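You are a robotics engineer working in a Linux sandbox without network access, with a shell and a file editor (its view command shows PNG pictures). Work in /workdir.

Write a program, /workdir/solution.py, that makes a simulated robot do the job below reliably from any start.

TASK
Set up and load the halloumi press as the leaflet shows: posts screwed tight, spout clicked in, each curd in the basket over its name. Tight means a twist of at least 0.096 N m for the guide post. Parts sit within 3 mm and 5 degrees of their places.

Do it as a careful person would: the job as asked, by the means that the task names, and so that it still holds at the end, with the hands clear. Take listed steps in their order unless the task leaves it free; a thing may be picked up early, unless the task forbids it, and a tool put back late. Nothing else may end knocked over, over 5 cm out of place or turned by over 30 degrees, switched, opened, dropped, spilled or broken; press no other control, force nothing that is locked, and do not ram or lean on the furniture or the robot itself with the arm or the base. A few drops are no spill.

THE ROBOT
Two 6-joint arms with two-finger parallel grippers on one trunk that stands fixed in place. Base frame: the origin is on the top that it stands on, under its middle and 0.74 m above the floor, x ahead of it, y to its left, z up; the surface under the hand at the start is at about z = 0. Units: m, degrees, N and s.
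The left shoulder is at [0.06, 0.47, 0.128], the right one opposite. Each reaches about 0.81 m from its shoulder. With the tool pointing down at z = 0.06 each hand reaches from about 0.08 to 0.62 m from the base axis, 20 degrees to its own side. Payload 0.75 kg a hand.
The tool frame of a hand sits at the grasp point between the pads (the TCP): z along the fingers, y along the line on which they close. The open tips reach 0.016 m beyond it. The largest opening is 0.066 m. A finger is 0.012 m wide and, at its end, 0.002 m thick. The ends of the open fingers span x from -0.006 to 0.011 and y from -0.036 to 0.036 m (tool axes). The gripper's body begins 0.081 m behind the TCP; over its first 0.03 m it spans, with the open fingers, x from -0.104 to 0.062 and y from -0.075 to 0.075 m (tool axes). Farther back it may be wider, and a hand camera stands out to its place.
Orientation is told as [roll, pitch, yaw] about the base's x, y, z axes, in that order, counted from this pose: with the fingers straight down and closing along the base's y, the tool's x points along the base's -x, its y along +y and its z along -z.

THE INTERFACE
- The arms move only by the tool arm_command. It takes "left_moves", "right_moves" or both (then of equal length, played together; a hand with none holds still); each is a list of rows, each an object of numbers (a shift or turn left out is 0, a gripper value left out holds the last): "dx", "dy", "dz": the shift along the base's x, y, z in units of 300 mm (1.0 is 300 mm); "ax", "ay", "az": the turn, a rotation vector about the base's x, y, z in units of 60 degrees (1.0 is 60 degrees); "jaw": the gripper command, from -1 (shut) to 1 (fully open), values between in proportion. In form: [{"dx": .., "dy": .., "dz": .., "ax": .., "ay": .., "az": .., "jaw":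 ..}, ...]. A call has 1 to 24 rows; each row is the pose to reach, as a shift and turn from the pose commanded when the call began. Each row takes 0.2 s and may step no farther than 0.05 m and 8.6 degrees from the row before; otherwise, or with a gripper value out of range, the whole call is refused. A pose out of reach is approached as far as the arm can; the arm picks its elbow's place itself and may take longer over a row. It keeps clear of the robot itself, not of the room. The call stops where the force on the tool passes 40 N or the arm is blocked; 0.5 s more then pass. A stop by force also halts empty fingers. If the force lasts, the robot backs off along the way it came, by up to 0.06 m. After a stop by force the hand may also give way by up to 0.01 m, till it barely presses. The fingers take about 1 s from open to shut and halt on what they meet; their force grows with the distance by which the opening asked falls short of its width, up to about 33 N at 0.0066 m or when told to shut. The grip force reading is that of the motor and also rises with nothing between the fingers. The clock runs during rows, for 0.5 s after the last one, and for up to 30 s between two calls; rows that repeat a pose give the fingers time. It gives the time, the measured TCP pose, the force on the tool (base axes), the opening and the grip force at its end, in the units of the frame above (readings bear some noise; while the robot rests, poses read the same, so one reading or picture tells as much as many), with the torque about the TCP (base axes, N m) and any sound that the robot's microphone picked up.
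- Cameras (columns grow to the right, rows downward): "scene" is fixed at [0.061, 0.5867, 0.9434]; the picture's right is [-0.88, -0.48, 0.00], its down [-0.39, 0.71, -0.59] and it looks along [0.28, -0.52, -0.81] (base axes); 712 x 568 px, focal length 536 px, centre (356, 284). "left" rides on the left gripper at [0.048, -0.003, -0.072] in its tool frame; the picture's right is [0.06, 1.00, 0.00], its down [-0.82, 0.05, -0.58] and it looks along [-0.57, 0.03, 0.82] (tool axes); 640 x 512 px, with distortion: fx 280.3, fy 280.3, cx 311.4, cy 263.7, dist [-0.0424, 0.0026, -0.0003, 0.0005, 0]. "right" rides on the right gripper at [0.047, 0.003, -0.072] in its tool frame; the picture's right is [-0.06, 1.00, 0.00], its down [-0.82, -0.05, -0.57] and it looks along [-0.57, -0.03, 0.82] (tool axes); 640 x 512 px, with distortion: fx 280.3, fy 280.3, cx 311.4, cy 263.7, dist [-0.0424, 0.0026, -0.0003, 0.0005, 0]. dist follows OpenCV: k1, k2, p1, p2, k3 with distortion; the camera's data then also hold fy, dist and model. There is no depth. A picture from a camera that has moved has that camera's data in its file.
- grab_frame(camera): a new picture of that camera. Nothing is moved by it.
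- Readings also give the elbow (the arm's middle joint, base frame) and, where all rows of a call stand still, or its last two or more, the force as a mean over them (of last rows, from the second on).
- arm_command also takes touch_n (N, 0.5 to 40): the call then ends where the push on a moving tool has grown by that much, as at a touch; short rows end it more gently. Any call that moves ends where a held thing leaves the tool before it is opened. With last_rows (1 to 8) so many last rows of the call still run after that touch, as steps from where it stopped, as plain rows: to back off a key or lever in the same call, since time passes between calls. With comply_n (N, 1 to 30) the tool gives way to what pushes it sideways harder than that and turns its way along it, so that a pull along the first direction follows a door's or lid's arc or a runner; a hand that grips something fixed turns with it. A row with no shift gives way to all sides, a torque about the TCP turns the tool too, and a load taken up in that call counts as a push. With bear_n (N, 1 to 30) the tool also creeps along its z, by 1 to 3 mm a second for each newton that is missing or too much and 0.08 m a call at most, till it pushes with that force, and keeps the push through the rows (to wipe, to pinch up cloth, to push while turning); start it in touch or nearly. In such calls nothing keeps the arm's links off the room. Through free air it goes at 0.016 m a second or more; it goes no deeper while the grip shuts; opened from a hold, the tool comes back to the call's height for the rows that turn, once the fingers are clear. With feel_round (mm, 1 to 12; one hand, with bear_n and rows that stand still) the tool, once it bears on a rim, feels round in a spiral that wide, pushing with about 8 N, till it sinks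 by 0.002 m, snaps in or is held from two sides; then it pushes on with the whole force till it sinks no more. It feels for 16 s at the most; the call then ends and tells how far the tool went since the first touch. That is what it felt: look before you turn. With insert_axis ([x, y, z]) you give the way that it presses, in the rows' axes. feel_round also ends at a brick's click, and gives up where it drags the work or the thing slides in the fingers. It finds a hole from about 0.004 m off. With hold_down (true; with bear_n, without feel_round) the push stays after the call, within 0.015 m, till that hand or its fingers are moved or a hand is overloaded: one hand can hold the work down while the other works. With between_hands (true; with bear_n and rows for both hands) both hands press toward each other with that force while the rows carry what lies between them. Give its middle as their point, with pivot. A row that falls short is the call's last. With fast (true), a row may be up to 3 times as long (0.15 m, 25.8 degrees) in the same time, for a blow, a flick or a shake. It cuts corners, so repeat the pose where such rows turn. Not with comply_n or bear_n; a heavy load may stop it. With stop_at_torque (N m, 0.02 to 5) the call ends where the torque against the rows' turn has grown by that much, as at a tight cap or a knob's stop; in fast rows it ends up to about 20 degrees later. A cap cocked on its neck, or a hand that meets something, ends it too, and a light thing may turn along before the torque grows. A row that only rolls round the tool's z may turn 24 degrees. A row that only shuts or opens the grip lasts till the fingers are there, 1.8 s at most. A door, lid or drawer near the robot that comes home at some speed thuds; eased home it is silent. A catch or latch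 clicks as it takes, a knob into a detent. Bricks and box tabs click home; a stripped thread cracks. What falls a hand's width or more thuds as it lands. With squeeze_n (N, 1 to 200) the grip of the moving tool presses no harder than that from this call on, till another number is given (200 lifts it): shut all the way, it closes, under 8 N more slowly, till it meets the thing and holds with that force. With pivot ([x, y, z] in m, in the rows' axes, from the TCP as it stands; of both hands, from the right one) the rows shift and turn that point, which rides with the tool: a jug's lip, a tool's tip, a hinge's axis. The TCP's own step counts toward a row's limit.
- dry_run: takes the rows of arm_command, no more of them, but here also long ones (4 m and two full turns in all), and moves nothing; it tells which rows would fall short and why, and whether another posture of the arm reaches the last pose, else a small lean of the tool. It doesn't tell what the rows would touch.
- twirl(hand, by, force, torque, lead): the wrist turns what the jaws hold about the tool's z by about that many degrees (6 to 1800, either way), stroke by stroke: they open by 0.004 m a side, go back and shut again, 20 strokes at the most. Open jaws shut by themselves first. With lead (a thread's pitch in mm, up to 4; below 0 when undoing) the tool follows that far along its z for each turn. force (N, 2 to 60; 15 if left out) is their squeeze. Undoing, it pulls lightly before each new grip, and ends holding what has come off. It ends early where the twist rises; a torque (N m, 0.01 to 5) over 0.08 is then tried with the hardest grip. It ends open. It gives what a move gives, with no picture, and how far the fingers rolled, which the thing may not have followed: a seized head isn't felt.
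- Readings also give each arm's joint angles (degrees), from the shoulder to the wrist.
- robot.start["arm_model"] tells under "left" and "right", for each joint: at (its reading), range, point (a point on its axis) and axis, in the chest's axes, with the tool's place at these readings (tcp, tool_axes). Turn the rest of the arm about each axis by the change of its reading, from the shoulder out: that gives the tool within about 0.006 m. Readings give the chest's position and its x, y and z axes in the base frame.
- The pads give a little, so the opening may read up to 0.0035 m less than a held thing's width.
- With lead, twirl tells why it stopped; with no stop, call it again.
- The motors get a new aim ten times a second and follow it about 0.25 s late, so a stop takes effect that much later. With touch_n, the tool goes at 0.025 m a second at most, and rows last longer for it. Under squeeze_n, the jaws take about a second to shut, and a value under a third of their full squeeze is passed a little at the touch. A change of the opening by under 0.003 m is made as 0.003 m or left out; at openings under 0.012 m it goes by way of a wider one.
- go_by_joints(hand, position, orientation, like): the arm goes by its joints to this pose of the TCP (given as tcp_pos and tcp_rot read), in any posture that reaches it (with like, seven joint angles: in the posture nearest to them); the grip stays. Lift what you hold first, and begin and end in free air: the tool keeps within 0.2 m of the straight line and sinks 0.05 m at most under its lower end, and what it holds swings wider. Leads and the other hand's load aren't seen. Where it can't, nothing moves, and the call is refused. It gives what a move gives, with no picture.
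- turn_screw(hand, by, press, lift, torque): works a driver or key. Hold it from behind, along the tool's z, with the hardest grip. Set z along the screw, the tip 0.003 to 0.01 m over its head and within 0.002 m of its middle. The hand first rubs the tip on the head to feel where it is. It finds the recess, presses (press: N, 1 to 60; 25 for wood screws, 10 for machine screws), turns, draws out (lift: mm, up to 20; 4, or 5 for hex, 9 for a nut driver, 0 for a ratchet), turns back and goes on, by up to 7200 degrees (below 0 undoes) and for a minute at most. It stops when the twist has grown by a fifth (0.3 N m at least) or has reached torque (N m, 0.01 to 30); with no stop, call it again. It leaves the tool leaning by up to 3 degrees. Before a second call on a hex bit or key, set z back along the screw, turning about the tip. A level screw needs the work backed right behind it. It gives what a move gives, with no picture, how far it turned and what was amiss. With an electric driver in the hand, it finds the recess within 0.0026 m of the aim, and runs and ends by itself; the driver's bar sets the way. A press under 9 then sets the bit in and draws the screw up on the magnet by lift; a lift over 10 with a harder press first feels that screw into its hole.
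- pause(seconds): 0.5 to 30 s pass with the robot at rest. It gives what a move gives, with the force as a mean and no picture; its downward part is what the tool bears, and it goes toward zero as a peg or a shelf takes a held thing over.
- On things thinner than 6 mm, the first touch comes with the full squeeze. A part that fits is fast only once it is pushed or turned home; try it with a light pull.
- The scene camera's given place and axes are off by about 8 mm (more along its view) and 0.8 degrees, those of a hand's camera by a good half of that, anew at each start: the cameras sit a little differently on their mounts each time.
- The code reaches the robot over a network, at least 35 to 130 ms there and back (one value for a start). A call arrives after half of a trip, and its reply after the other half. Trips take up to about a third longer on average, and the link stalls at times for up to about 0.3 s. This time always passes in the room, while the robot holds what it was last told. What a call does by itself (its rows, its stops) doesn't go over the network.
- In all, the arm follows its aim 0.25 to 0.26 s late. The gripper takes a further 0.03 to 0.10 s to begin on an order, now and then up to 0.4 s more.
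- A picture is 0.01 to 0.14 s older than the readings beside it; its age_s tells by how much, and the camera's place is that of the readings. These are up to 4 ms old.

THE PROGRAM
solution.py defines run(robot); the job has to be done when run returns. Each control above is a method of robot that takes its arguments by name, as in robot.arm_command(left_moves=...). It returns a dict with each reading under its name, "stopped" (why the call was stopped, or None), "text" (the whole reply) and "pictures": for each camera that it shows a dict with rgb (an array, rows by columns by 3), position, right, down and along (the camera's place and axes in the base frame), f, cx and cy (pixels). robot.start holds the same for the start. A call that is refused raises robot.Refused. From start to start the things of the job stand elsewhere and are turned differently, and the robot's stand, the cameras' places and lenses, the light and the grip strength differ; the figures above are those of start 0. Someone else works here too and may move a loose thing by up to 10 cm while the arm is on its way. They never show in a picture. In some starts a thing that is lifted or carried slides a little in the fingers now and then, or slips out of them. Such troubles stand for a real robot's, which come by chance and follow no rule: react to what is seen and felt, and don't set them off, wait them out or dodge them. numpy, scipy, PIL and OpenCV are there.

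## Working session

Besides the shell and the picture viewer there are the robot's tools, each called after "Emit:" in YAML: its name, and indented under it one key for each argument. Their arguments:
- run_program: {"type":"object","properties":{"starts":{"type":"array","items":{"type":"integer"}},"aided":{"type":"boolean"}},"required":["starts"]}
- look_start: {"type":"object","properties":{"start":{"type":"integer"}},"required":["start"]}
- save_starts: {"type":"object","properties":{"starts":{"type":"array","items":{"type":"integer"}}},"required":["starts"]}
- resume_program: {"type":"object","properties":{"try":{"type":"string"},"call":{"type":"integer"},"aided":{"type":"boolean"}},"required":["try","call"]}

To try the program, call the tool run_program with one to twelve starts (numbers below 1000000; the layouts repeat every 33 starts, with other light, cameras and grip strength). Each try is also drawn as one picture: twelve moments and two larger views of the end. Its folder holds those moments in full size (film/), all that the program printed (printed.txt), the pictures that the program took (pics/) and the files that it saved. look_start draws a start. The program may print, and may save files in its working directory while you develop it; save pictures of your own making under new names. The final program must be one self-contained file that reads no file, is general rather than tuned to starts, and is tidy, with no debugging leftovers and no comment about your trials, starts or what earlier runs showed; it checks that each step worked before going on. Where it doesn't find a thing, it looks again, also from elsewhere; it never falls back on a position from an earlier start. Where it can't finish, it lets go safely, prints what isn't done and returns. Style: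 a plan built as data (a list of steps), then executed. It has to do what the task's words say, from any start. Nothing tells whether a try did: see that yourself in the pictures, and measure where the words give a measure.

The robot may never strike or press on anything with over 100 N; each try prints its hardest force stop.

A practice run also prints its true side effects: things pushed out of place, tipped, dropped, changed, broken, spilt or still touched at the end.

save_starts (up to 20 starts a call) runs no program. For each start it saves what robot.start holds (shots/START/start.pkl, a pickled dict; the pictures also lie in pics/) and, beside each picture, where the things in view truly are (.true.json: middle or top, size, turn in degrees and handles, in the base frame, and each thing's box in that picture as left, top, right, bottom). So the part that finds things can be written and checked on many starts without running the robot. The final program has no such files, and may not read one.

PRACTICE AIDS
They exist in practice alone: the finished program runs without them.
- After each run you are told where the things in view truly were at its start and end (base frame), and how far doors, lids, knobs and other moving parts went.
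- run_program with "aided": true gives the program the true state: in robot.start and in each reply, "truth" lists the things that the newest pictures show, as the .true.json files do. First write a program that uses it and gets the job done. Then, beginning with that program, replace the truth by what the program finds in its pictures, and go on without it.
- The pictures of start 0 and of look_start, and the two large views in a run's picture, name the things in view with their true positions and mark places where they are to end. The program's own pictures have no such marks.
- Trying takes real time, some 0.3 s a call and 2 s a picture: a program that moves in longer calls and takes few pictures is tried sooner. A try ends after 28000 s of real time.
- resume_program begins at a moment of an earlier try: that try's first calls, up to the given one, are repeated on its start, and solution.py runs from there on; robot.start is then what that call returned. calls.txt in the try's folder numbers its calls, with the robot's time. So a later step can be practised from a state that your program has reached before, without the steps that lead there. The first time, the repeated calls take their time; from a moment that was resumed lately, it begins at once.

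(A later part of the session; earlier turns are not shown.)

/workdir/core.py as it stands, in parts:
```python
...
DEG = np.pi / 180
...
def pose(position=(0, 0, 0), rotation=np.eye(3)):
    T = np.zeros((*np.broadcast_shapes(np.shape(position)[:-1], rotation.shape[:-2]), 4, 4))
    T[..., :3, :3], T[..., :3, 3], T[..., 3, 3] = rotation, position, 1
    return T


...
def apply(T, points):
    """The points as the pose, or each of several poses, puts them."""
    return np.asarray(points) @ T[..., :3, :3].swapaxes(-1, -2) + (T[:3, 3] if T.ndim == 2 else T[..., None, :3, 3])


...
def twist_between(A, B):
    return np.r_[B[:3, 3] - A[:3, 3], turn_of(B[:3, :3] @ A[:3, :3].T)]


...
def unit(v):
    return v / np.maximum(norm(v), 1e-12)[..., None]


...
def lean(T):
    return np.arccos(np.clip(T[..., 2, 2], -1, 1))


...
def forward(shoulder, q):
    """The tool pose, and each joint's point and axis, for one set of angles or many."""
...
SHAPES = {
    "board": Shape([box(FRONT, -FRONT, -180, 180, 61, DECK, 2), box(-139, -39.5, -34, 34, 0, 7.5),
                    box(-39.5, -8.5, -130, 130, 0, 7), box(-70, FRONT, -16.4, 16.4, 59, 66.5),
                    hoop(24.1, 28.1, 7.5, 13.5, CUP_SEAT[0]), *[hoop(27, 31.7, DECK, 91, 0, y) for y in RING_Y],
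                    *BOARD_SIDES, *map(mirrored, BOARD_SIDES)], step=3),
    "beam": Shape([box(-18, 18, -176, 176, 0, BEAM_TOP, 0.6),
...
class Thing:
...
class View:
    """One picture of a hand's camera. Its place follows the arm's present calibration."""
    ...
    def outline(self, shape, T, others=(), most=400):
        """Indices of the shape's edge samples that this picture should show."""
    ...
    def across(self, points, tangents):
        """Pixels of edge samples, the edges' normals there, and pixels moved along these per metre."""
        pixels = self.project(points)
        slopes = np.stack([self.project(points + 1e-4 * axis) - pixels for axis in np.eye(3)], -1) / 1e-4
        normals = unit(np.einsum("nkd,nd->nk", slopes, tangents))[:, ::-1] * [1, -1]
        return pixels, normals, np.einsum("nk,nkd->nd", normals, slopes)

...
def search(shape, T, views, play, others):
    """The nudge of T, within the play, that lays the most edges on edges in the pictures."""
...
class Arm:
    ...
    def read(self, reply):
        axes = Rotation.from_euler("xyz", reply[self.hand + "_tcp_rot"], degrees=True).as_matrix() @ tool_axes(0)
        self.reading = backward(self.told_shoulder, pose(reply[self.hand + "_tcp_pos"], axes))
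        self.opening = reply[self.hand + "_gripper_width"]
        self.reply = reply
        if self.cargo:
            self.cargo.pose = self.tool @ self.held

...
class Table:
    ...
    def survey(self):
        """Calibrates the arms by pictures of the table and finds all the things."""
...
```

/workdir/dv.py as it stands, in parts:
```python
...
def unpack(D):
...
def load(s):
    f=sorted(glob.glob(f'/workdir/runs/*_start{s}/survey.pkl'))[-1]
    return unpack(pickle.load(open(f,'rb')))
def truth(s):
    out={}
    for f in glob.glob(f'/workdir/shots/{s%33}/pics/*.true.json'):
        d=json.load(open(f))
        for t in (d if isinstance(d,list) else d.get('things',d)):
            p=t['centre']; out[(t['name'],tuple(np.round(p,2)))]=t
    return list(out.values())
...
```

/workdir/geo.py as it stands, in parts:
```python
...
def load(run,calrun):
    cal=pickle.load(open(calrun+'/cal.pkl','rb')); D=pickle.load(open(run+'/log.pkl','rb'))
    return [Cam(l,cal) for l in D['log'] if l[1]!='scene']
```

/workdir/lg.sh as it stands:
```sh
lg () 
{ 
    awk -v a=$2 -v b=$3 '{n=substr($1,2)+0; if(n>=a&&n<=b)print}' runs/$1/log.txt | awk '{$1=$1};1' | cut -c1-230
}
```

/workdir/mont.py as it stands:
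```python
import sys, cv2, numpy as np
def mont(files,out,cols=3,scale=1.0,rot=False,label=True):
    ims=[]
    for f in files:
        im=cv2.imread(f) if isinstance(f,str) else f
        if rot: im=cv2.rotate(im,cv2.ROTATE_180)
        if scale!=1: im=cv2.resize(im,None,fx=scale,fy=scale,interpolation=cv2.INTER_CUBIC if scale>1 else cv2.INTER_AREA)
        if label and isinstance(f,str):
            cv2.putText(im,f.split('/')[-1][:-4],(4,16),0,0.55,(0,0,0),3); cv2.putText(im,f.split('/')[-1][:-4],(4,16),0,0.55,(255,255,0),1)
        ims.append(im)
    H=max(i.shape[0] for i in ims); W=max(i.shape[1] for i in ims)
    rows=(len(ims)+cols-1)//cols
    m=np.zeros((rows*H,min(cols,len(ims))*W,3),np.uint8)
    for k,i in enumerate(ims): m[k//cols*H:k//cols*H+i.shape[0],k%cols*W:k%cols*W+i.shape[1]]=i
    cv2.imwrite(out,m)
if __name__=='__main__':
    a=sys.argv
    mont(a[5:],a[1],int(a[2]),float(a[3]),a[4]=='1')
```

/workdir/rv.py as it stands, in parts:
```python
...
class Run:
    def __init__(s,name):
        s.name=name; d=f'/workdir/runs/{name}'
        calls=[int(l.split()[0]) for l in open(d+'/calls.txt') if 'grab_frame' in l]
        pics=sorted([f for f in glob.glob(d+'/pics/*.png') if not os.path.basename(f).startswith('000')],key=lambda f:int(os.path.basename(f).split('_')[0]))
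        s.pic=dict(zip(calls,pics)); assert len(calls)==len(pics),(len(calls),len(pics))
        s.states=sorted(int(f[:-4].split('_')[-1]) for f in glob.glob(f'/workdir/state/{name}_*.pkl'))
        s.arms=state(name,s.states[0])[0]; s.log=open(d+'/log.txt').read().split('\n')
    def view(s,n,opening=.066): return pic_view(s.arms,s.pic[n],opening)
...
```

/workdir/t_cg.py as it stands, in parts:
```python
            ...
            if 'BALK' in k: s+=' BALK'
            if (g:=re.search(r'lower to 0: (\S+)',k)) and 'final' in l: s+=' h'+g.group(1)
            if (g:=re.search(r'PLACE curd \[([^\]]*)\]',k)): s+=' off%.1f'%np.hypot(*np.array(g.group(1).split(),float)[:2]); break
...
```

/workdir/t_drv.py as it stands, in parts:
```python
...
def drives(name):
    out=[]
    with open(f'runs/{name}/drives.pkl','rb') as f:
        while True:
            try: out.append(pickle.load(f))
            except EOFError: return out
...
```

```bash
cd /workdir && python3 - <<'E'
import pickle,numpy as np
f=open('runs/034_start83/truth.pkl','rb')
while True:
    try: n,step,T=pickle.load(f)
    except EOFError: break
    if 255<=n<=340 or 425<=n<=445:
        print(n,[(t['name'][:11],np.round(np.array(t['centre'])*1e3).tolist(),t.get('turn_deg',t.get('turn'))) for t in T if 'post' in t['name'] or 'board' in t['name']])
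print([t for t in T if 'post' in t['name']])
E
ls runs/034_start83/pics | sed -n '1,400p' | grep png | tr '\n' ' ' | cut -c1-900; python3 mont.py /tmp/m.png 3 0.9 0 runs/034_start83/ov/0288_* runs/034_start83/ov/0428_* runs/034_start83/ov/0329_*
```

```text
255 [('draining bo', [452.0, 48.0, 48.0], None)]
256 [('draining bo', [452.0, 48.0, 48.0], None)]
257 [('draining bo', [452.0, 48.0, 48.0], None)]
258 [('draining bo', [452.0, 48.0, 48.0], None)]
259 [('draining bo', [452.0, 48.0, 48.0], None)]
260 [('draining bo', [452.0, 48.0, 48.0], None)]
261 [('draining bo', [452.0, 48.0, 48.0], None)]
262 [('draining bo', [452.0, 48.0, 48.0], None)]
263 [('draining bo', [452.0, 48.0, 48.0], None)]
264 [('draining bo', [452.0, 48.0, 48.0], None)]
265 [('draining bo', [452.0, 48.0, 48.0], None)]
266 [('draining bo', [452.0, 48.0, 48.0], None)]
267 [('draining bo', [452.0, 48.0, 48.0], None)]
268 [('draining bo', [452.0, 48.0, 48.0], None)]
269 [('draining bo', [452.0, 48.0, 48.0], None)]
270 [('draining bo', [452.0, 48.0, 48.0], None)]
271 [('draining bo', [452.0, 48.0, 48.0], None)]
272 [('draining bo', [452.0, 48.0, 48.0], None)]
273 [('draining bo', [452.0, 48.0, 48.0], None)]
274 [('draining bo', [452.0, 48.0, 48.0], None)]
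275 [('draining bo', [452.0, 48.0, 48.0], None)]
276 [('draining bo', [452.0, 48.0, 48.0], None)]
277 [('draining bo', [452.0, 48.0, 48.0], None)]
278 [('draining bo', [452.0, 48.0, 48.0], None)]
279 [('draining bo', [452.0, 48.0, 48.0], None)]
280 [('draining bo', [452.0, 48.0, 48.0], None)]
281 [('draining bo', [452.0, 48.0, 48.0], None)]
282 [('draining bo', [452.0, 48.0, 48.0], None)]
283 [('draining bo', [452.0, 48.0, 48.0], None)]
284 [('draining bo', [452.0, 48.0, 48.0], None)]
285 [('draining bo', [452.0, 48.0, 48.0], None)]
286 [('draining bo', [452.0, 48.0, 48.0], None)]
287 [('draining bo', [452.0, 48.0, 48.0], None)]
288 [('draining bo', [452.0, 48.0, 48.0], None)]
289 [('draining bo', [452.0, 48.0, 48.0], None)]
290 [('draining bo', [452.0, 48.0, 48.0], None)]
291 [('draining bo', [452.0, 48.0, 48.0], None)]
292 [('draining bo', [452.0, 48.0, 48.0], None)]
293 [('draining bo', [452.0, 48.0, 48.0], None)]
294 [('draining bo', [452.0, 48.0, 48.0], None)]
295 [('draining bo', [452.0, 48.0, 48.0], None)]
296 [('draining bo', [452.0, 48.0, 48.0], None)]
297 [('draining bo', [452.0, 48.0, 48.0], None)]
298 [('draining bo', [452.0, 48.0, 48.0], None)]
299 [('draining bo', [452.0, 48.0, 48.0], None)]
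300 [('draining bo', [452.0, 48.0, 48.0], None)]
301 [('draining bo', [452.0, 48.0, 48.0], None)]
302 [('draining bo', [452.0, 48.0, 48.0], None)]
303 [('draining bo', [452.0, 48.0, 48.0], None)]
304 [('draining bo', [452.0, 48.0, 48.0], None)]
305 [('draining bo', [452.0, 48.0, 48.0], None)]
306 [('draining bo', [452.0, 48.0, 48.0], None)]
307 [('draining bo', [452.0, 48.0, 48.0], None)]
308 [('draining bo', [452.0, 48.0, 48.0], None)]
309 [('draining bo', [452.0, 48.0, 48.0], None)]
310 [('draining bo', [452.0, 48.0, 48.0], None)]
311 [('draining bo', [452.0, 48.0, 48.0], None)]
312 [('draining bo', [452.0, 48.0, 48.0], None)]
313 [('draining bo', [452.0, 48.0, 48.0], None)]
314 [('draining bo', [452.0, 48.0, 48.0], None)]
315 [('draining bo', [452.0, 48.0, 48.0], None)]
316 [('draining bo', [452.0, 48.0, 48.0], None)]
317 [('draining bo', [452.0, 48.0, 48.0], None)]
318 [('draining bo', [452.0, 48.0, 48.0], None)]
319 [('draining bo', [452.0, 48.0, 48.0], None)]
320 [('draining bo', [452.0, 48.0, 48.0], None)]
321 [('draining bo', [452.0, 48.0, 48.0], None)]
322 [('draining bo', [452.0, 48.0, 48.0], None)]
323 [('draining bo', [452.0, 48.0, 48.0], None)]
324 [('draining bo', [452.0, 48.0, 48.0], None)]
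325 [('draining bo', [452.0, 48.0, 48.0], None)]
326 [('draining bo', [452.0, 48.0, 48.0], None)]
327 [('draining bo', [452.0, 48.0, 48.0], None)]
328 [('draining bo', [452.0, 48.0, 48.0], None)]
329 [('draining bo', [452.0, 48.0, 48.0], None)]
330 [('draining bo', [452.0, 48.0, 48.0], None)]
331 [('draining bo', [452.0, 48.0, 48.0], None)]
332 [('draining bo', [452.0, 48.0, 48.0], None)]
333 [('draining bo', [452.0, 48.0, 48.0], None)]
334 [('draining bo', [452.0, 48.0, 48.0], None)]
335 [('draining bo', [452.0, 48.0, 48.0], None)]
336 [('draining bo', [452.0, 48.0, 48.0], None)]
337 [('draining bo', [452.0, 48.0, 48.0], None)]
338 [('draining bo', [452.0, 48.0, 48.0], None)]
339 [('draining bo', [452.0, 48.0, 48.0], None)]
340 [('draining bo', [452.0, 48.0, 48.0], None)]
425 [('draining bo', [452.0, 48.0, 48.0], None)]
426 [('draining bo', [452.0, 48.0, 48.0], None)]
427 [('draining bo', [452.0, 48.0, 48.0], None)]
428 [('draining bo', [452.0, 48.0, 48.0], None)]
429 [('draining bo', [452.0, 48.0, 48.0], None)]
430 [('draining bo', [452.0, 48.0, 48.0], None)]
431 [('draining bo', [452.0, 48.0, 48.0], None)]
432 [('draining bo', [452.0, 48.0, 48.0], None)]
433 [('draining bo', [452.0, 48.0, 48.0], None)]
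434 [('draining bo', [452.0, 48.0, 48.0], None)]
435 [('draining bo', [452.0, 48.0, 48.0], None)]
436 [('draining bo', [452.0, 48.0, 48.0], None)]
437 [('draining bo', [452.0, 48.0, 48.0], None)]
438 [('draining bo', [452.0, 48.0, 48.0], None)]
439 [('draining bo', [452.0, 48.0, 48.0], None)]
440 [('draining bo', [452.0, 48.0, 48.0], None)]
441 [('draining bo', [452.0, 48.0, 48.0], None)]
442 [('draining bo', [452.0, 48.0, 48.0], None)]
443 [('draining bo', [452.0, 48.0, 48.0], None)]
444 [('draining bo', [452.0, 48.0, 48.0], None)]
445 [('draining bo', [452.0, 48.0, 48.0], None)]
[]
000_left.png 000_right.png 000_scene.png 005_left.png 008_left.png 010_left.png 013_left.png 017_left.png 019_left.png 022_left.png 024_left.png 027_left.png 029_left.png 032_left.png 034_left.png 040_right.png 042_right.png 045_right.png 047_right.png 051_right.png 054_right.png 056_right.png 059_right.png 061_right.png 064_right.png 066_right.png 069_right.png 076_left.png 082_right.png 090_left.png 093_left.png 1012_right.png 101_right.png 1024_left.png 1032_right.png 1035_right.png 1037_right.png 1042_right.png 1047_right.png 1062_right.png 1067_right.png 106_right.png 1073_right.png 1081_right.png 1090_right.png 1103_right.png 1115_left.png 1124_right.png 1127_right.png 1131_right.png 1136_right.png 113_right.png 1141_right.png 1150_right.png 1162_right.png 1172_right.png 1182_right.png 1191_right.png 119_right.png 1214_right.png 135_left.png 138_left.png 144_left.png 151_left.png 1
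```

View /tmp/m.png

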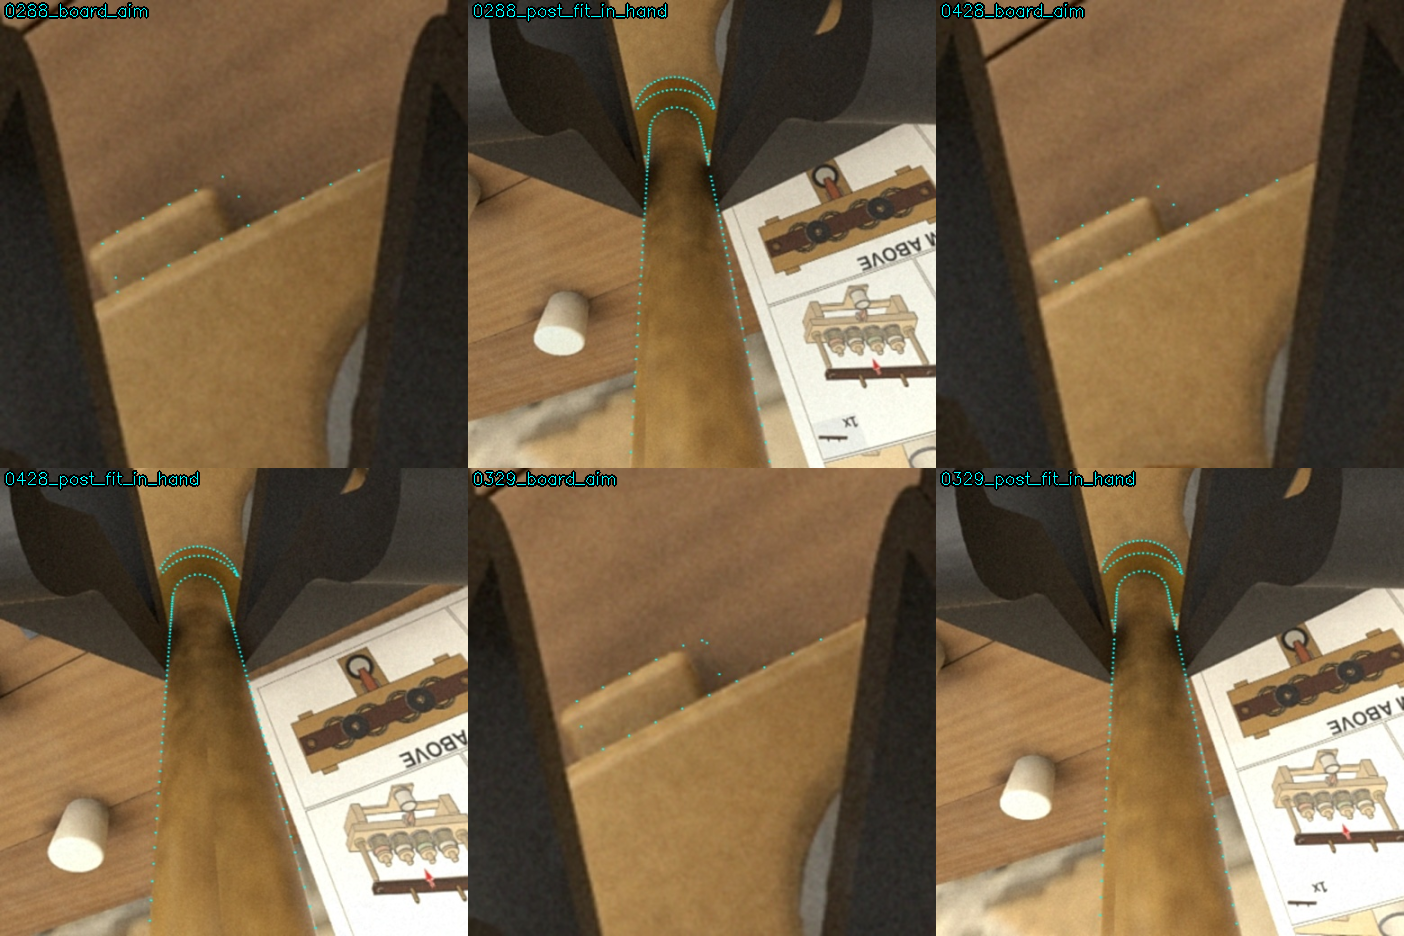

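```bash
cd /workdir && cat > t_aim.py <<'E'
from dv import *
import sys,re
def fits(run):
    F=[]; f=open(f'runs/{run}/fits.pkl','rb')
    while True:
        try: F.append(pickle.load(f))
        except EOFError: return F
def mkview(V0,d):
    v=View.__new__(View); v.__dict__.update([x for x in V0 if x.arm.hand==d['hand']][0].__dict__); v.tool,v.pose,v.opening=d['tool'],d['pose'],d['opening']; v.eye=v.pose[:3,3]; return v
def information(v,T,others,foot):
    sh=SHAPES['board']; idx=v.outline(sh,T,others)
    if len(idx)==0: return 0,np.zeros(2)
    P=apply(T,sh.points[idx]); _,_,sl=v.across(P,sh.tangents[idx]@T[:3,:3].T)
    H=sl.T@sl*1e-6+np.eye(3)/1.5**2*.25
    C=np.linalg.inv(H)*.25
    return len(idx),np.sqrt(np.linalg.eigvalsh(C[:2,:2]))
if __name__=='__main__':
  for r in sorted(glob.glob(sys.argv[1])):
    run=r.split('/')[-1]; A,V=unpack(pickle.load(open(r+'/survey.pkl','rb'))); F=fits(run); log=open(r+'/log.txt').read().split('\n'); out=[]; last=None
    for i,x in enumerate(F):
        if x['caller']=='aim' and F[i-1]['kind'] in sys.argv[2:]:
            v=mkview(V,x['views'][0]); n,s=information(v,x['T'],[Thing(k,T) for k,T in x['others']],None)
            low=[l for l in log if 'lower to 0' in l and int(l[1:l.index(']')])>x['n']]
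            h=float(re.search(r'lower to 0: (\S+)',low[0]).group(1)) if low else -99
            out.append('%s%d n%d s%.2f h%.1f|'%(F[i-1]['kind'][0],x['n'],n,s[1],h))
    print(run[4:],*out[:9])
E
python3 t_aim.py 'runs/034_*' post; python3 - <<'E'
import cv2,numpy as np,glob
L=[l for l in open('/workdir/runs/034_start83/calls.txt')]
print(L[286:289])
fs=sorted(glob.glob('/workdir/runs/034_start83/pics/*right.png'),key=lambda f:int(f.split('/')[-1].split('_')[0]))
print([f.split('/')[-1] for f in fs if 330<int(f.split('/')[-1].split('_')[0])<400])
E
```

```text
start104 p90 n64 s0.16 h11.6| p98 n62 s0.16 h4.1| p256 n329 s0.11 h4.1|
start107 p93 n26 s0.09 h12.0| p99 n28 s0.08 h12.0| p108 n28 s0.09 h12.0| p118 n29 s0.08 h12.3| p127 n29 s0.09 h12.2| p136 n32 s0.08 h5.2| p315 n204 s0.11 h3.9|
start111 p95 n32 s0.09 h4.2| p247 n468 s0.48 h10.7| p255 n448 s0.49 h4.0|
start112 p121 n153 s0.09 h5.3| p277 n313 s0.13 h4.1|
start113 p94 n91 s0.12 h3.9| p249 n210 s0.11 h2.8|
start82 p86 n206 s0.10 h4.3| p238 n285 s0.12 h3.6|
start83 p123 n182 s0.11 h2.4| p288 n18 s0.14 h10.5| p294 n17 s0.19 h10.4| p302 n18 s0.17 h10.0| p308 n17 s0.19 h9.8| p320 n19 s0.16 h10.0| p329 n18 s0.14 h10.1| p428 n15 s0.20 h10.6| p441 n16 s0.20 h10.2|
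start86 p157 n31 s0.10 h10.9| p167 n40 s0.12 h9.9| p176 n43 s0.11 h3.3| p334 n284 s0.12 h4.2|
start87 p95 n102 s0.12 h4.0| p268 n227 s0.10 h4.2|
start91 p124 n233 s0.04 h5.3| p272 n37 s0.08 h1.1|
start94 p244 n195 s0.09 h3.3| p391 n338 s0.25 h11.2| p402 n341 s0.19 h14.0| p408 n335 s0.26 h11.4| p419 n317 s0.39 h11.4| p426 n307 s0.37 h11.0| p439 n309 s0.38 h11.1| p486 n422 s0.13 h11.2| p496 n424 s0.15 h11.4|
start98 p97 n334 s0.10 h3.4| p247 n12 s0.14 h5.5|
['287 702.8 s arm_command\n', '288 702.8 s grab_frame\n', '289 704.9 s arm_command\n']
['335_right.png', '344_right.png', '350_right.png', '363_right.png', '372_right.png', '385_right.png']
```

```bash
cd /workdir && cat > t_aim2.py <<'E'
from t_aim import *
def telling(v,T,others):
    sh=SHAPES['board']; idx=v.outline(sh,T,others)
    if len(idx)==0: return 0,0
    sl=unit(v.across(apply(T,sh.points[idx]),sh.tangents[idx]@T[:3,:3].T)[2])
    return len(idx),np.linalg.eigvalsh(sl.T@sl)[0]
if __name__=='__main__':
  from collections import defaultdict
  R=defaultdict(list)
  for r in sorted(glob.glob(sys.argv[1])):
    run=r.split('/')[-1]; A,V=unpack(pickle.load(open(r+'/survey.pkl','rb'))); F=fits(run); log=open(r+'/log.txt').read().split('\n')
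    num=lambda l:int(l[1:l.index(']')]) if l.startswith('[') and l[1].isdigit() and ' ' not in l[:l.index(']')] else -1
    for i,x in enumerate(F):
        if x['caller']=='aim' and F[i-2]['caller']!='aim':
            k=F[i-1]['kind']; v=mkview(V,x['views'][0]); n,s=telling(v,x['T'],[Thing(k,T) for k,T in x['others']])
            tries=1
            while i+2*tries<len(F) and F[i+2*tries]['caller']=='aim': tries+=1
            pl=[l for l in log if 'PLACE '+k in l and num(l)>x['n']]
            e=np.hypot(*map(float,re.search(r'\[\s*(\S+)\s+(\S+)',pl[0][pl[0].index('PLACE'):]).groups())) if pl else -1
            R[k].append((s,n,tries,e,run[9:],x['n']))
  for k,L in R.items():
    L.sort(); print(k,len(L))
    if k in('post','spout','beam'): print('  ',*['%.1f/%d:t%d'%l[:3] for l in L])
    else:
        for part in np.array_split(np.array([l[:4] for l in L]),4): print('   score %.1f-%.1f n %.0f tries %.2f err median %.2f max %.2f'%(part[0,0],part[-1,0],part[:,1].mean(),part[:,2].mean(),np.median(part[:,3]),part[:,3].max()))
E
timeout 560 python3 t_aim2.py 'runs/03[34]_start*'
```

```text
post 50
   -0.0/1:t1 0.0/0:t1 0.0/0:t1 0.0/15:t6 0.0/15:t6 0.0/15:t6 0.0/15:t6 0.0/16:t6 0.0/17:t6 0.0/18:t6 0.0/18:t6 0.0/16:t6 0.1/37:t1 0.1/32:t1 0.2/26:t6 0.2/12:t1 0.2/28:t2 0.3/79:t2 0.3/34:t6 0.4/31:t3 0.4/468:t2 0.5/338:t6 0.7/44:t1 0.7/64:t2 0.7/71:t2 0.7/102:t1 1.1/56:t1 1.6/91:t1 1.9/422:t3 1.9/206:t1 2.2/313:t1 2.3/97:t1 2.5/285:t1 2.7/286:t1 2.8/284:t1 3.0/123:t1 3.8/334:t1 4.0/329:t1 4.7/185:t1 5.0/185:t1 5.1/210:t1 5.2/204:t1 6.2/195:t1 6.2/169:t1 6.5/227:t1 6.8/139:t1 7.3/210:t1 8.0/182:t1 8.8/153:t1 12.4/233:t1
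cup 18
   score 5.5-6.8 n 182 tries 1.00 err median 0.45 max 1.12
   score 7.1-7.5 n 201 tries 1.60 err median 0.61 max 0.76
   score 7.7-12.5 n 263 tries 1.00 err median 0.79 max 1.17
   score 14.3-31.1 n 296 tries 1.00 err median 0.81 max 0.91
basket 81
   score 5.6-12.9 n 144 tries 1.48 err median 0.58 max 5.28
   score 13.2-16.1 n 190 tries 1.00 err median 0.64 max 5.28
   score 16.1-21.2 n 231 tries 1.10 err median 0.66 max 1.50
   score 21.4-31.1 n 269 tries 1.00 err median 0.47 max 1.00
curd 89
   score 0.5-8.8 n 192 tries 1.30 err median 1.00 max 2.70
   score 8.8-10.7 n 204 tries 2.59 err median 0.60 max 3.19
   score 11.0-15.1 n 246 tries 1.95 err median 0.53 max 1.75
   score 15.9-43.6 n 314 tries 2.14 err median 0.77 max 2.02
spout 24
   12.9/193:t1 14.8/196:t1 17.9/264:t2 18.1/216:t1 18.7/236:t2 19.0/219:t3 21.6/231:t1 21.7/297:t2 22.4/231:t1 25.4/251:t2 27.2/257:t4 27.4/263:t1 28.4/271:t1 35.0/280:t1 36.0/324:t1 36.4/326:t1 36.8/326:t1 37.4/315:t1 37.7/314:t1 39.2/327:t1 44.4/405:t2 45.2/353:t1 45.9/433:t1 46.4/431:t4
follower 63
   score 3.5-9.3 n 219 tries 1.00 err median 0.74 max 2.10
   score 9.4-13.4 n 282 tries 1.00 err median 0.87 max 1.36
   score 13.4-15.2 n 260 tries 1.00 err median 0.52 max 1.43
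   score 15.7-29.2 n 319 tries 1.00 err median 1.00 max 2.12
beam 15
   2.1/49:t1 2.3/84:t1 7.1/299:t1 7.8/365:t1 8.0/370:t1 8.2/366:t1 8.8/314:t1 8.9/513:t1 9.4/391:t1 9.9/268:t1 13.1/352:t1 14.1/356:t1 14.3/413:t1 16.5/485:t1 21.7/469:t1
weight 30
   score 0.0-0.3 n 58 tries 1.12 err median 1.01 max 1.70
   score 0.9-8.9 n 293 tries 1.00 err median 1.08 max 1.57
   score 9.2-10.5 n 347 tries 1.00 err median 1.22 max 2.02
   score 10.6-20.9 n 292 tries 1.14 err median 0.92 max 1.94
```

```bash
cd /workdir && . ./lg.sh; F='grep -v "settle\|. merit\|locate_board\|measure board"'; echo 94; lg 034_start94 385 440 | grep "aim\|lower" | cut -c1-120 | head -8; echo 113; lg 034_start113 505 545 | eval $F | cut -c1-200; echo 104; lg 034_start104 455 620 | eval $F | grep -v "sight\|fit_in\|grip" | cut -c1-200 | head -50
```

```text
94
[391] aim board found 0.83 moved [ 1.1 -0.7 0.8 0.1 -0.1 0.4]
[400] lower to 0: 11.2 lateral [-0.1 0.2 -0.2 -0.1 -0.2 -0.2] z [-0.3 -4.2 -8.3] rot [-1.3 0.2 -0.3] w 17.0 f 25.0 F [-9
[402] aim board found 0.81 moved [ 0.6 -0.7 0.9 0.1 -0.1 0.3]
[406] lower to 0: 14.0 lateral [ 0.1 0.2 -0. -0. ] z [-4. -7.9] rot [-1.5 0.2 -0.2] w 17.0 f 24.3 F [-8.8 -3. 2.4] M [0.
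[408] aim board found 0.83 moved [ 1.2 -0.1 0.9 0.1 -0.1 0.4]
[417] lower to 0: 11.4 lateral [ 0.2 0.4 -0.9 -0.6 -0.9 -0.6 -0.8 -0.6 -0.9 -0.7 -0.8 -0.7 -0.9 -0.8] z [-1.1 -5. -5. -4
[419] aim board found 0.89 moved [ 0.3 -0.6 1.1 0.1 -0.1 0.2]
[424] lower to 0: 11.4 lateral [ 0. -0. 0. -0.1 0. -0.5] z [-1.1 -5. -9.2] rot [-0.9 0.2 -0.1] w 17.0 f 24.0 F [-0.9 -1.
113
[519] lower to 10: 8.4 lateral [-0.5 1.2 -0.1 1.2 0.6 0.9 -0.7 0.7 0.4 0.9 -0.1 0.3 -0.4 -1.6 0.3 -0.5 -0.3 0.8 -0.3 0.3 -0.8 1.2] z [-2.4 -2.3 -2.3 -1.1 -1.6 -1.9 -0.7 0.6 -4. -2.6 -0.9] rot [ 0.3 0.
[529] lower to 0: 1.9 lateral [-0.4 0.1 -1. 0.3 -0.5 0.6 -0.8 1.1 -0.6 1. -0.5 1. ] z [-0.8 -2.5 0.7 -1.8 -3.9 -5.9] rot [-0.1 0.2 -0.8] w 22.7 f 28.8 F [-3.4 6.7 -1.8] M [-0.1, -0.02, -0.03]
[530] press -10 [-0. -0. -0. -0.1 0.1 0. ] w 22.7 f 29.2 F [-4.2 9.1 3.8] M [0.02, -0.01, -0.14]
[531] press -15 [ 0. -0.1 0. 0. -0.1 0. ] w 22.7 f 29.0 F [-2.9 8. 7.9] M [0.0, -0.06, -0.1]
[532] press -20 [-0. -0.2 0.1 -0.1 0.3 0. ] w 22.7 f 28.6 F [ 0.2 -0.4 14.7] M [0.18, 0.05, -0.07]
[533] press -25 [-0. -0.2 0.1 -0.2 0.1 0.1] w 22.7 f 29.7 F [-1.6 2.6 16.4] M [0.22, -0.06, -0.1]
[534] press -30 [-0.1 -0.4 -0. 0.1 -0.1 0.1] w 22.7 f 28.6 F [-3.5 8.8 19.4] M [0.11, 0.04, -0.06]
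[535] press -35 [-0. -0.3 0.1 -0.4 0.3 -0. ] w 22.7 f 29.4 F [-5.1 6.9 22.9] M [0.0, -0.3, -0.11]
[536] press -40 [-0.2 -0.5 0. 0. -0.1 0.1] w 22.7 f 29.3 F [-3.2 7.7 24.7] M [0.17, 0.07, -0.14]
[537] press -45 [-0.1 -0.4 0.1 -0.3 0.5 0. ] w 22.7 f 28.7 F [ 2.3 -10.5 32.6] M [0.5, -0.22, 0.03]
[538] BALK left stopped in row 4 (left hand): the force on the tool passed its limit at 40 N (the readings are from after the stop); the commanded pose is now the measured one q [-67.1 51.9 43.2 39.6 
[538] !! stopped in row 4 (left hand): the force on the tool passed its limit at 40 N (the readings are from after the stop); the commanded pose is now the measured one
[538] TROUBLE step 3 the left arm was stopped: stopped in row 4 (left hand): the force on the tool passed its limit at 40 N (the readings are from after the stop); the commanded pose is now the measur
[538] -- free_hands
[538] -- set_down spout
[540] BALK left out of reach q [-67.1 55.6 15.1 41.5 84.8 -68.1] tcp [426.6 -59.7 216.7] w 22.7 f 29.3 F [-2.7 5.7 -1.3] M [-0.12, 0.04, -0.03]
[540] !! left hand out of reach, approached as far as the arm can: row 1 (row 1: the arm is stretched; short by 0.011 m and 1.0 degrees)
[544] fit_in_hand spout found 0.88 moved [-1.3 0.4 0.3 0.1 2. 0.2]
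104
[457] aim board found 0.92 moved [-0.9 0.2 -1.4 -0. -0. -0. ]
[464] lower to 10: 7.3 lateral [ 0.2 0.7 0.5 0.3 0.4 -1. 0.5 0. 0.3 0.2 1. -0.4] z [-0.5 0.3 2.1 -0.2 -1.4 0.2] rot [-1. -0.1 -0.3] w 23.0 f 30.7 F [-0.1 0.2 -1.5] M [0.11, -0.01, 0.03]
[475] lower to 0: 0.1 lateral [ 2.1 0.7 1.3 0.5 0.4 -0.5 1. -0.6 0.7 -0.1 0.9 -0.7] z [ 0.3 0.2 1.1 0.9 0.3 -0.1] rot [-0.9 -0.1 -0.3] w 23.0 f 30.9 F [-3.5 7.3 -2. ] M [-0.06, -0.03, -0.12]
[476] press -10 [ 0.1 -0.2 0.3 0. 0.1 -0.1] w 23.0 f 31.5 F [-2.9 6.8 1.6] M [-0.18, -0.13, -0.06]
[477] press -15 [-0.1 -0.1 0.4 0. 0.2 -0.2] w 23.0 f 31.7 F [ 1.7 -1. 8.1] M [-0.02, -0.15, -0.03]
[478] press -20 [-0.2 0.2 0.5 -0.2 0.1 -0.1] w 23.0 f 30.7 F [ 3.6 -5.7 14.1] M [0.15, -0.08, -0.04]
[479] press -25 [-0.1 -0.1 0.7 0. 0.2 -0.2] w 23.0 f 30.8 F [ 1.1 -2.1 15.2] M [0.11, -0.08, -0.05]
[480] !! heard: snap
[480] press -30 [-0.4 0.3 1.5 0. 0. -0.3] w 22.8 f 31.1 F [ 4.1 -4.2 20.1] M [-0.2, 0.11, -0.13]
[481] !! heard: pop
[495] measure spout found 0.84 moved [-0.5 -0.5 0.6 -0.2 -5.3 1.7]
[495] PLACE spout [ 0.5 0.5 0.6 -0.3 5.3 1.7] misfit 1.07 board [441.6 4.5] -4.69
[517] measure spout found 0.84 moved [-0.4 -0.4 0.6 -0.2 -5.7 1.4]
[517] PLACE spout [ 0.4 0.4 0.6 -0.3 5.7 1.4] misfit 1.15 board [441. 5.] -4.62
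[517] TROUBLE step 3 the spout doesn't sit in its place
[517] -- free_hands
[548] measure spout found 0.82 moved [-0.4 -0.2 0.4 0.7 -5. 2.2]
[548] PLACE spout [ 0.4 0.2 0.4 -1.1 4.9 2.2] misfit 1.01 board [441. 4.5] -4.70
[569] measure spout found 0.86 moved [-0.3 -0.3 0.6 -0.8 -5.4 1.5]
[569] PLACE spout [0.3 0.3 0.6 0.3 5.5 1.5] misfit 1.10 board [441.3 4.7] -4.67
[569] TROUBLE step 3 the spout doesn't sit in its place
[569] -- free_hands
[599] measure spout found 0.83 moved [-0.3 -0.2 0.3 -0.1 -5.3 1.8]
[599] PLACE spout [ 0.2 0.2 0.3 -0.3 5.3 1.8] misfit 1.07 board [441.1 5.3] -4.69
[620] measure spout found 0.85 moved [-0.5 -0.4 0.6 -0.9 -5.5 1.5]
[620] PLACE spout [0.5 0.5 0.6 0.4 5.6 1.5] misfit 1.12 board [441.4 4.9] -4.65
[620] TROUBLE step 3 the spout doesn't sit in its place
[620] -- free_hands
```

```bash
cd /workdir && . ./lg.sh; grep -h "heard" runs/03*_start*/log.txt | sed 's/.*heard/heard/' | sort | uniq -c; grep "heard:.*pop" runs/0*/log.txt | cut -c1-80; lg 034_start104 620 660 | grep "PLACE\|TROU\|===" | cut -c1-150; grep "PLACE spout" runs/034*/log.txt | cut -c10-100; python3 - <<'E'
import pickle,numpy as np
np.set_printoptions(precision=2,suppress=True,linewidth=200)
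f=open('/workdir/runs/034_start104/drives.pkl','rb')
while True:
    try: d=pickle.load(f)
    except EOFError: break
    if 476<=d['n']<=484:
        D=180/np.pi
        print(d['n'],d['hand'],d['caller'],'q0',d['q0']*D,'got',(d['q1']-d['q0'])*D,'cmd-q',(d['c1']+d['offsets']-d['q1'])*D)
E
python3 mont.py /tmp/m.png 3 0.8 0 $(ls runs/034_start104/ov/04[59]*spout* runs/034_start104/ov/05[1]*spout* | head -6)
```

```text
      1 heard: pop
     39 heard: snap
     16 heard: thud
      1 heard: thud, thud
runs/034_start104/log.txt:[481]    !! heard: pop
[620] PLACE spout [0.5 0.5 0.6 0.4 5.6 1.5] misfit 1.12 board [441.4 4.9] -4.65
[620] TROUBLE step 3 the spout doesn't sit in its place
[650] PLACE spout [0.3 0.4 0. 0.2 4.8 1.5] misfit 0.95 board [441.2 5.2] -4.65
[650] === STEP 4 basket
start104/log.txt:[495]     PLACE spout [ 0.5  0.5  0.6 -0.3  5.3  1.7] misfit 1.07 board [4
start104/log.txt:[517]     PLACE spout [ 0.4  0.4  0.6 -0.3  5.7  1.4] misfit 1.15 board [4
start104/log.txt:[548]     PLACE spout [ 0.4  0.2  0.4 -1.1  4.9  2.2] misfit 1.01 board [4
start104/log.txt:[569]     PLACE spout [0.3 0.3 0.6 0.3 5.5 1.5] misfit 1.10 board [441.3  
start104/log.txt:[599]     PLACE spout [ 0.2  0.2  0.3 -0.3  5.3  1.8] misfit 1.07 board [4
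start104/log.txt:[620]     PLACE spout [0.5 0.5 0.6 0.4 5.6 1.5] misfit 1.12 board [441.4  
start104/log.txt:[650]     PLACE spout [0.3 0.4 0.  0.2 4.8 1.5] misfit 0.95 board [441.2  
start104/log.txt:[1837]     PLACE spout [ 0.4  0.3  0.1 -0.9  4.7  2. ] misfit 0.95 board [
start107/log.txt:[582]     PLACE spout [ 0.2  0.2  0.   0.4 -0.1  0.8] misfit 0.16 board [4
start107/log.txt:[1849]     PLACE spout [-0.2  0.1 -0.6  0.1 -0.3  0.5] misfit 0.13 board [
start111/log.txt:[574]     PLACE spout [-0.1 -0.2 -0.  -0.  -0.4  0.1] misfit 0.08 board [4
start111/log.txt:[1602]     PLACE spout [-0.2 -0.2 -0.7  0.1 -0.4  0.1] misfit 0.16 board [
start112/log.txt:[521]     PLACE spout [ 0.   0.   0.4 -0.2 -0.2  0.7] misfit 0.14 board [4
start112/log.txt:[1696]     PLACE spout [ 0.1  0.   0.5 -0.2 -0.   0.6] misfit 0.18 board [
start113/log.txt:[611]     PLACE spout [ 0.   0.2  0.4 -0.4  0.1  0.5] misfit 0.17 board [4
start113/log.txt:[1695]     PLACE spout [ 0.1  0.3  0.2  0.1 -0.1  0.3] misfit 0.12 board [
start82/log.txt:[460]     PLACE spout [ 0.2 -0.  -0.1 -0.7 -0.1  0.1] misfit 0.14 board [44
start86/log.txt:[570]     PLACE spout [-0.2  0.1  0.3  0.2 -0.3  0.2] misfit 0.11 board [46
start86/log.txt:[1649]     PLACE spout [ 0.1 -0.2  0.5 -0.4 -0.1  0.6] misfit 0.18 board [4
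start87/log.txt:[543]     PLACE spout [0.1 0.4 0.2 5.4 0.5 0.2] misfit 1.08 board [498.6 -4
start87/log.txt:[565]     PLACE spout [ 0.1 -0.  -0.1  0.1 -0.1  0.5] misfit 0.11 board [49
start87/log.txt:[2097]     PLACE spout [ 0.1 -0.1 -0.1 -0.1  0.3  0.5] misfit 0.11 board [4
start91/log.txt:[510]     PLACE spout [ 0.   0.1  0.3 -0.2 -0.1  0.2] misfit 0.12 board [49
start91/log.txt:[1556]     PLACE spout [-0.1  0.2  0.   0.1 -0.   0.4] misfit 0.09 board [4
start94/log.txt:[756]     PLACE spout [-0.  -0.1  0.5  0.4 -0.1 -0.1] misfit 0.17 board [48
start94/log.txt:[2088]     PLACE spout [ 0.1 -0.1  0.1 -0.2 -0.   0. ] misfit 0.06 board [4
start98/log.txt:[550]     PLACE spout [ 0.   0.1  0.2  0.  -0.3  0.8] misfit 0.16 board [34
start98/log.txt:[1794]     PLACE spout [ 0.1  0.1  0.3  0.  -0.2  0.6] misfit 0.13 board [3
476 left press q0 [-60.61  37.    62.31  14.14  72.71 120.36] got [-0.04 -0.06  0.19  0.12 -0.14 -0.19] cmd-q [ 0.04 -0.35 -0.21 -0.27  0.23  0.19]
477 left press q0 [-60.64  36.94  62.5   14.26  72.56 120.17] got [-0.02  0.03 -0.01  0.11 -0.04 -0.16] cmd-q [ 0.06  0.1   0.04 -0.49  0.33  0.35]
478 left press q0 [-60.67  36.96  62.49  14.38  72.52 120.01] got [-0.    0.23 -0.38 -0.03  0.34  0.23] cmd-q [ 0.06  0.35  0.67 -0.56  0.05  0.12]
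479 left press q0 [-60.67  37.19  62.11  14.35  72.86 120.24] got [ 0.   -0.21  0.42  0.04 -0.39 -0.24] cmd-q [ 0.06  1.03  0.5  -0.71  0.51  0.36]
480 left press q0 [-60.67  36.98  62.53  14.38  72.47 120.  ] got [ 0.06  0.24 -0.31 -0.18  0.17  0.03] cmd-q [-0.    1.27  1.05 -0.63  0.4   0.33]
483 left follow q0 [-60.62  37.04  62.16  14.16  72.43 120.08] got [-0.85 -2.17 -7.03 -0.59  9.4   1.57] cmd-q [ 0.06 -1.4  -0.55  0.18 -0.15 -0.01]
484 left follow q0 [-61.47  34.87  55.14  13.58  81.83 121.65] got [  4.43  -3.75   6.66 -13.77  -8.77 -37.65] cmd-q [-0.06 -1.22 -0.56 -0.    0.02  0.07]
```

View /tmp/m.png

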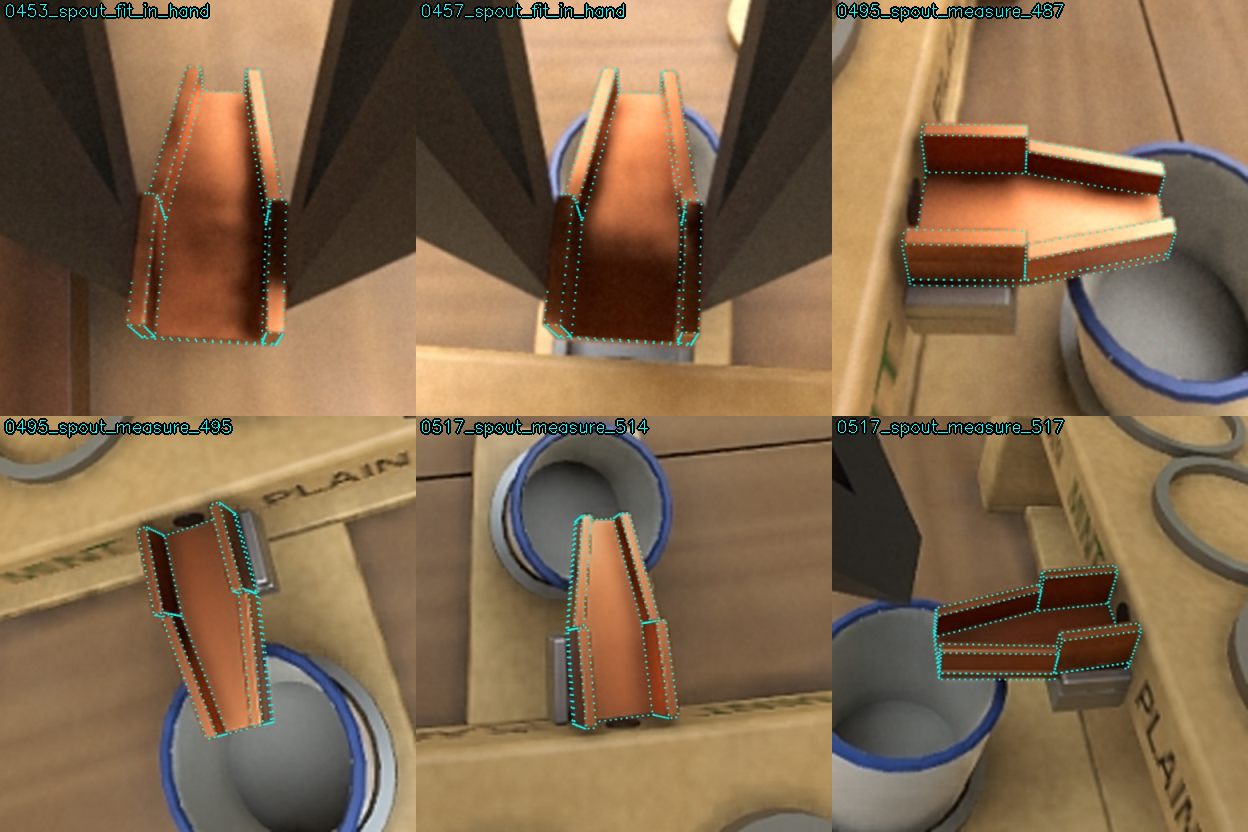

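```bash
cd /workdir && cat > t_pop.py <<'E'
from dv import *
import re
for r in sorted(glob.glob('runs/03[234]_start*')):
    try: f=open(r+'/drives.pkl','rb')
    except FileNotFoundError: continue
    D=[]
    while True:
        try: D.append(pickle.load(f))
        except EOFError: break
    log=open(r+'/log.txt').read()
    sn=[int(x) for x in re.findall(r'\[(\d+)\] +!! heard: snap',log)]
    for i,d in enumerate(D[:-1]):
        if d['caller']=='press' and D[i+1]['caller']!='press':
            j=i
            while D[j-1]['caller']=='press': j-=1
            sh=np.array([.06,.47 if d['hand']=='left' else -.47,.128]); P=lambda q:forward(sh,q)[0]
            a,b,c=P(D[j]['q0']),P(d['q1']),P(D[i+1]['q0'])
            print(r[5:],d['n'],d['hand'][0],'load',d['load'],'snap' if d['n'] in sn else 'NONE','press',twist_between(a,b)[:3]*1e3,'release',twist_between(b,c)[:3]*1e3,twist_between(b,c)[3:]/DEG,'elbow %.0f'%(d['q1'][2]/DEG),'tilt %.0f'%(lean(-b)/DEG))
E
python3 t_pop.py | cut -c1-150
```

```text
032_start1 1165 l load -50 NONE press [ 0.19  0.68 -1.87] release [0. 0. 0.] [0. 0. 0.] elbow 68 tilt 17
032_start1 1224 l load -40 snap press [-0.23  0.48 -2.57] release [-0.83  1.39  1.  ] [0.18 0.12 0.16] elbow 67 tilt 17
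032_start13 498 l load -50 NONE press [-0.38 -0.03 -9.34] release [0. 0. 0.] [0. 0. 0.] elbow 66 tilt 16
032_start13 554 l load -30 snap press [-0.24  0.16 -1.75] release [-0.11  0.2   0.2 ] [0.01 0.01 0.2 ] elbow 65 tilt 15
032_start18 561 l load -40 snap press [-0.61 -0.39 -2.68] release [-0.1  0.6  0.6] [ 0.  -0.1 -0. ] elbow 64 tilt 8
032_start2 482 l load -25 snap press [ 0.09  0.2  -1.69] release [ 0.21 -0.2   0.29] [-0.08 -0.11  0.07] elbow 56 tilt 16
032_start24 498 r load -35 snap press [-0.19 -0.3  -1.8 ] release [0.68 0.91 0.69] [ 0.3  -0.16  0.23] elbow 51 tilt 24
032_start3 528 r load -35 snap press [-0.31 -0.1  -1.57] release [0.3 0.  0.4] [0.01 0.   0.3 ] elbow 68 tilt 1
032_start7 498 l load -30 snap press [-0.2  -0.22 -1.66] release [ 0.31 -0.08  0.37] [ 0.03 -0.2   0.1 ] elbow 69 tilt 9
033_start74 844 l load -50 NONE press [ 0.21  0.08 -2.55] release [0. 0. 0.] [0. 0. 0.] elbow 53 tilt 24
033_start74 916 l load -50 NONE press [-0.19 -0.11 -3.35] release [0. 0. 0.] [0. 0. 0.] elbow 55 tilt 24
033_start74 988 l load -50 NONE press [ 0.11  0.08 -1.59] release [0. 0. 0.] [0. 0. 0.] elbow 54 tilt 25
033_start74 1066 l load -50 NONE press [-0.1   0.16 -1.58] release [0. 0. 0.] [0. 0. 0.] elbow 55 tilt 25
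033_start74 1145 l load -50 NONE press [ 0.4  -0.49 -2.79] release [0. 0. 0.] [0. 0. 0.] elbow 53 tilt 24
033_start74 1207 l load -40 snap press [-0.08  0.41 -2.  ] release [-0.51 -0.71  0.38] [-0.37 -0.03 -0.07] elbow 55 tilt 24
033_start75 456 r load -30 snap press [-0.31 -0.09 -1.77] release [-0.75 -1.08 -0.87] [-0.38  0.21 -0.11] elbow 59 tilt 16
033_start76 480 r load -40 snap press [-0.09 -0.77 -1.97] release [ 0.31  0.79 -0.  ] [ 0.21 -0.2   0.22] elbow 62 tilt 8
033_start80 574 l load -50 NONE press [ 0.51  0.51 -0.92] release [0. 0. 0.] [0. 0. 0.] elbow 46 tilt 41
033_start80 670 l load -45 NONE press [0.42 0.58 0.02] release [-0.95 -0.48 -0.17] [ 0.47 -0.77  0.39] elbow 47 tilt 40
033_start80 768 r load -25 snap press [-0.58 -0.32 -1.24] release [ 0.1 -0.   0.3] [-0. -0. -0.] elbow 70 tilt 16
033_start81 467 l load -25 snap press [-0.    0.82 -1.7 ] release [-0.    1.12 -3.48] [0.33 0.1  0.03] elbow 40 tilt 33
034_start104 480 l load -30 snap press [ 0.4  -0.32 -1.49] release [ 0.27 -1.09  2.16] [-0.39 -0.18 -0.11] elbow 62 tilt 16
034_start107 569 l load -35 snap press [ 0.3  -0.21 -1.4 ] release [-0.11 -0.51  0.27] [-0.38 -0.03 -0.12] elbow 46 tilt 16
034_start111 558 l load -30 snap press [-0.5  -0.38 -1.69] release [-0.1   0.49  0.29] [-0.09 -0.01  0.05] elbow 60 tilt 24
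034_start112 507 l load -30 snap press [-0.24  0.46 -1.45] release [ 0.54 -0.46  0.27] [-0.11 -0.19 -0.02] elbow 67 tilt 16
034_start113 537 l load -45 NONE press [ 0.07  0.38 -0.12] release [-0.16  0.33  0.2 ] [-0.03  0.49  0.1 ] elbow 44 tilt 41
034_start113 599 r load -25 snap press [-0.27 -0.51 -1.53] release [-0.09 -0.3   0.11] [-0.1  -0.01  0.07] elbow 69 tilt 16
034_start82 452 r load -35 snap press [ 0.21 -0.27 -1.6 ] release [-0.37 -0.44  0.24] [-0.11  0.19 -0.12] elbow 66 tilt 7
034_start86 556 l load -25 snap press [ 0.07  0.39 -1.5 ] release [-0.03 -0.26  2.32] [-0.33  0.19  0.16] elbow 43 tilt 32
034_start87 522 r load -25 snap press [-0.16 -0.09 -1.55] release [-0.57 -1.84  0.55] [-0.35  0.23 -0.15] elbow 61 tilt 24
034_start91 496 l load -30 snap press [-0.21  0.51 -1.29] release [ 0.21 -0.2   0.2 ] [-0.1  -0.   -0.03] elbow 61 tilt 16
034_start94 745 l load -25 snap press [-0.49  0.11 -1.57] release [ 1.09 -0.    0.5 ] [-0.1 -0.2  0.1] elbow 54 tilt 0
034_start98 535 r load -30 snap press [-0.36 -0.16 -1.7 ] release [0.21 0.08 1.4 ] [-0.   -0.   -0.03] elbow 61 tilt 12
```

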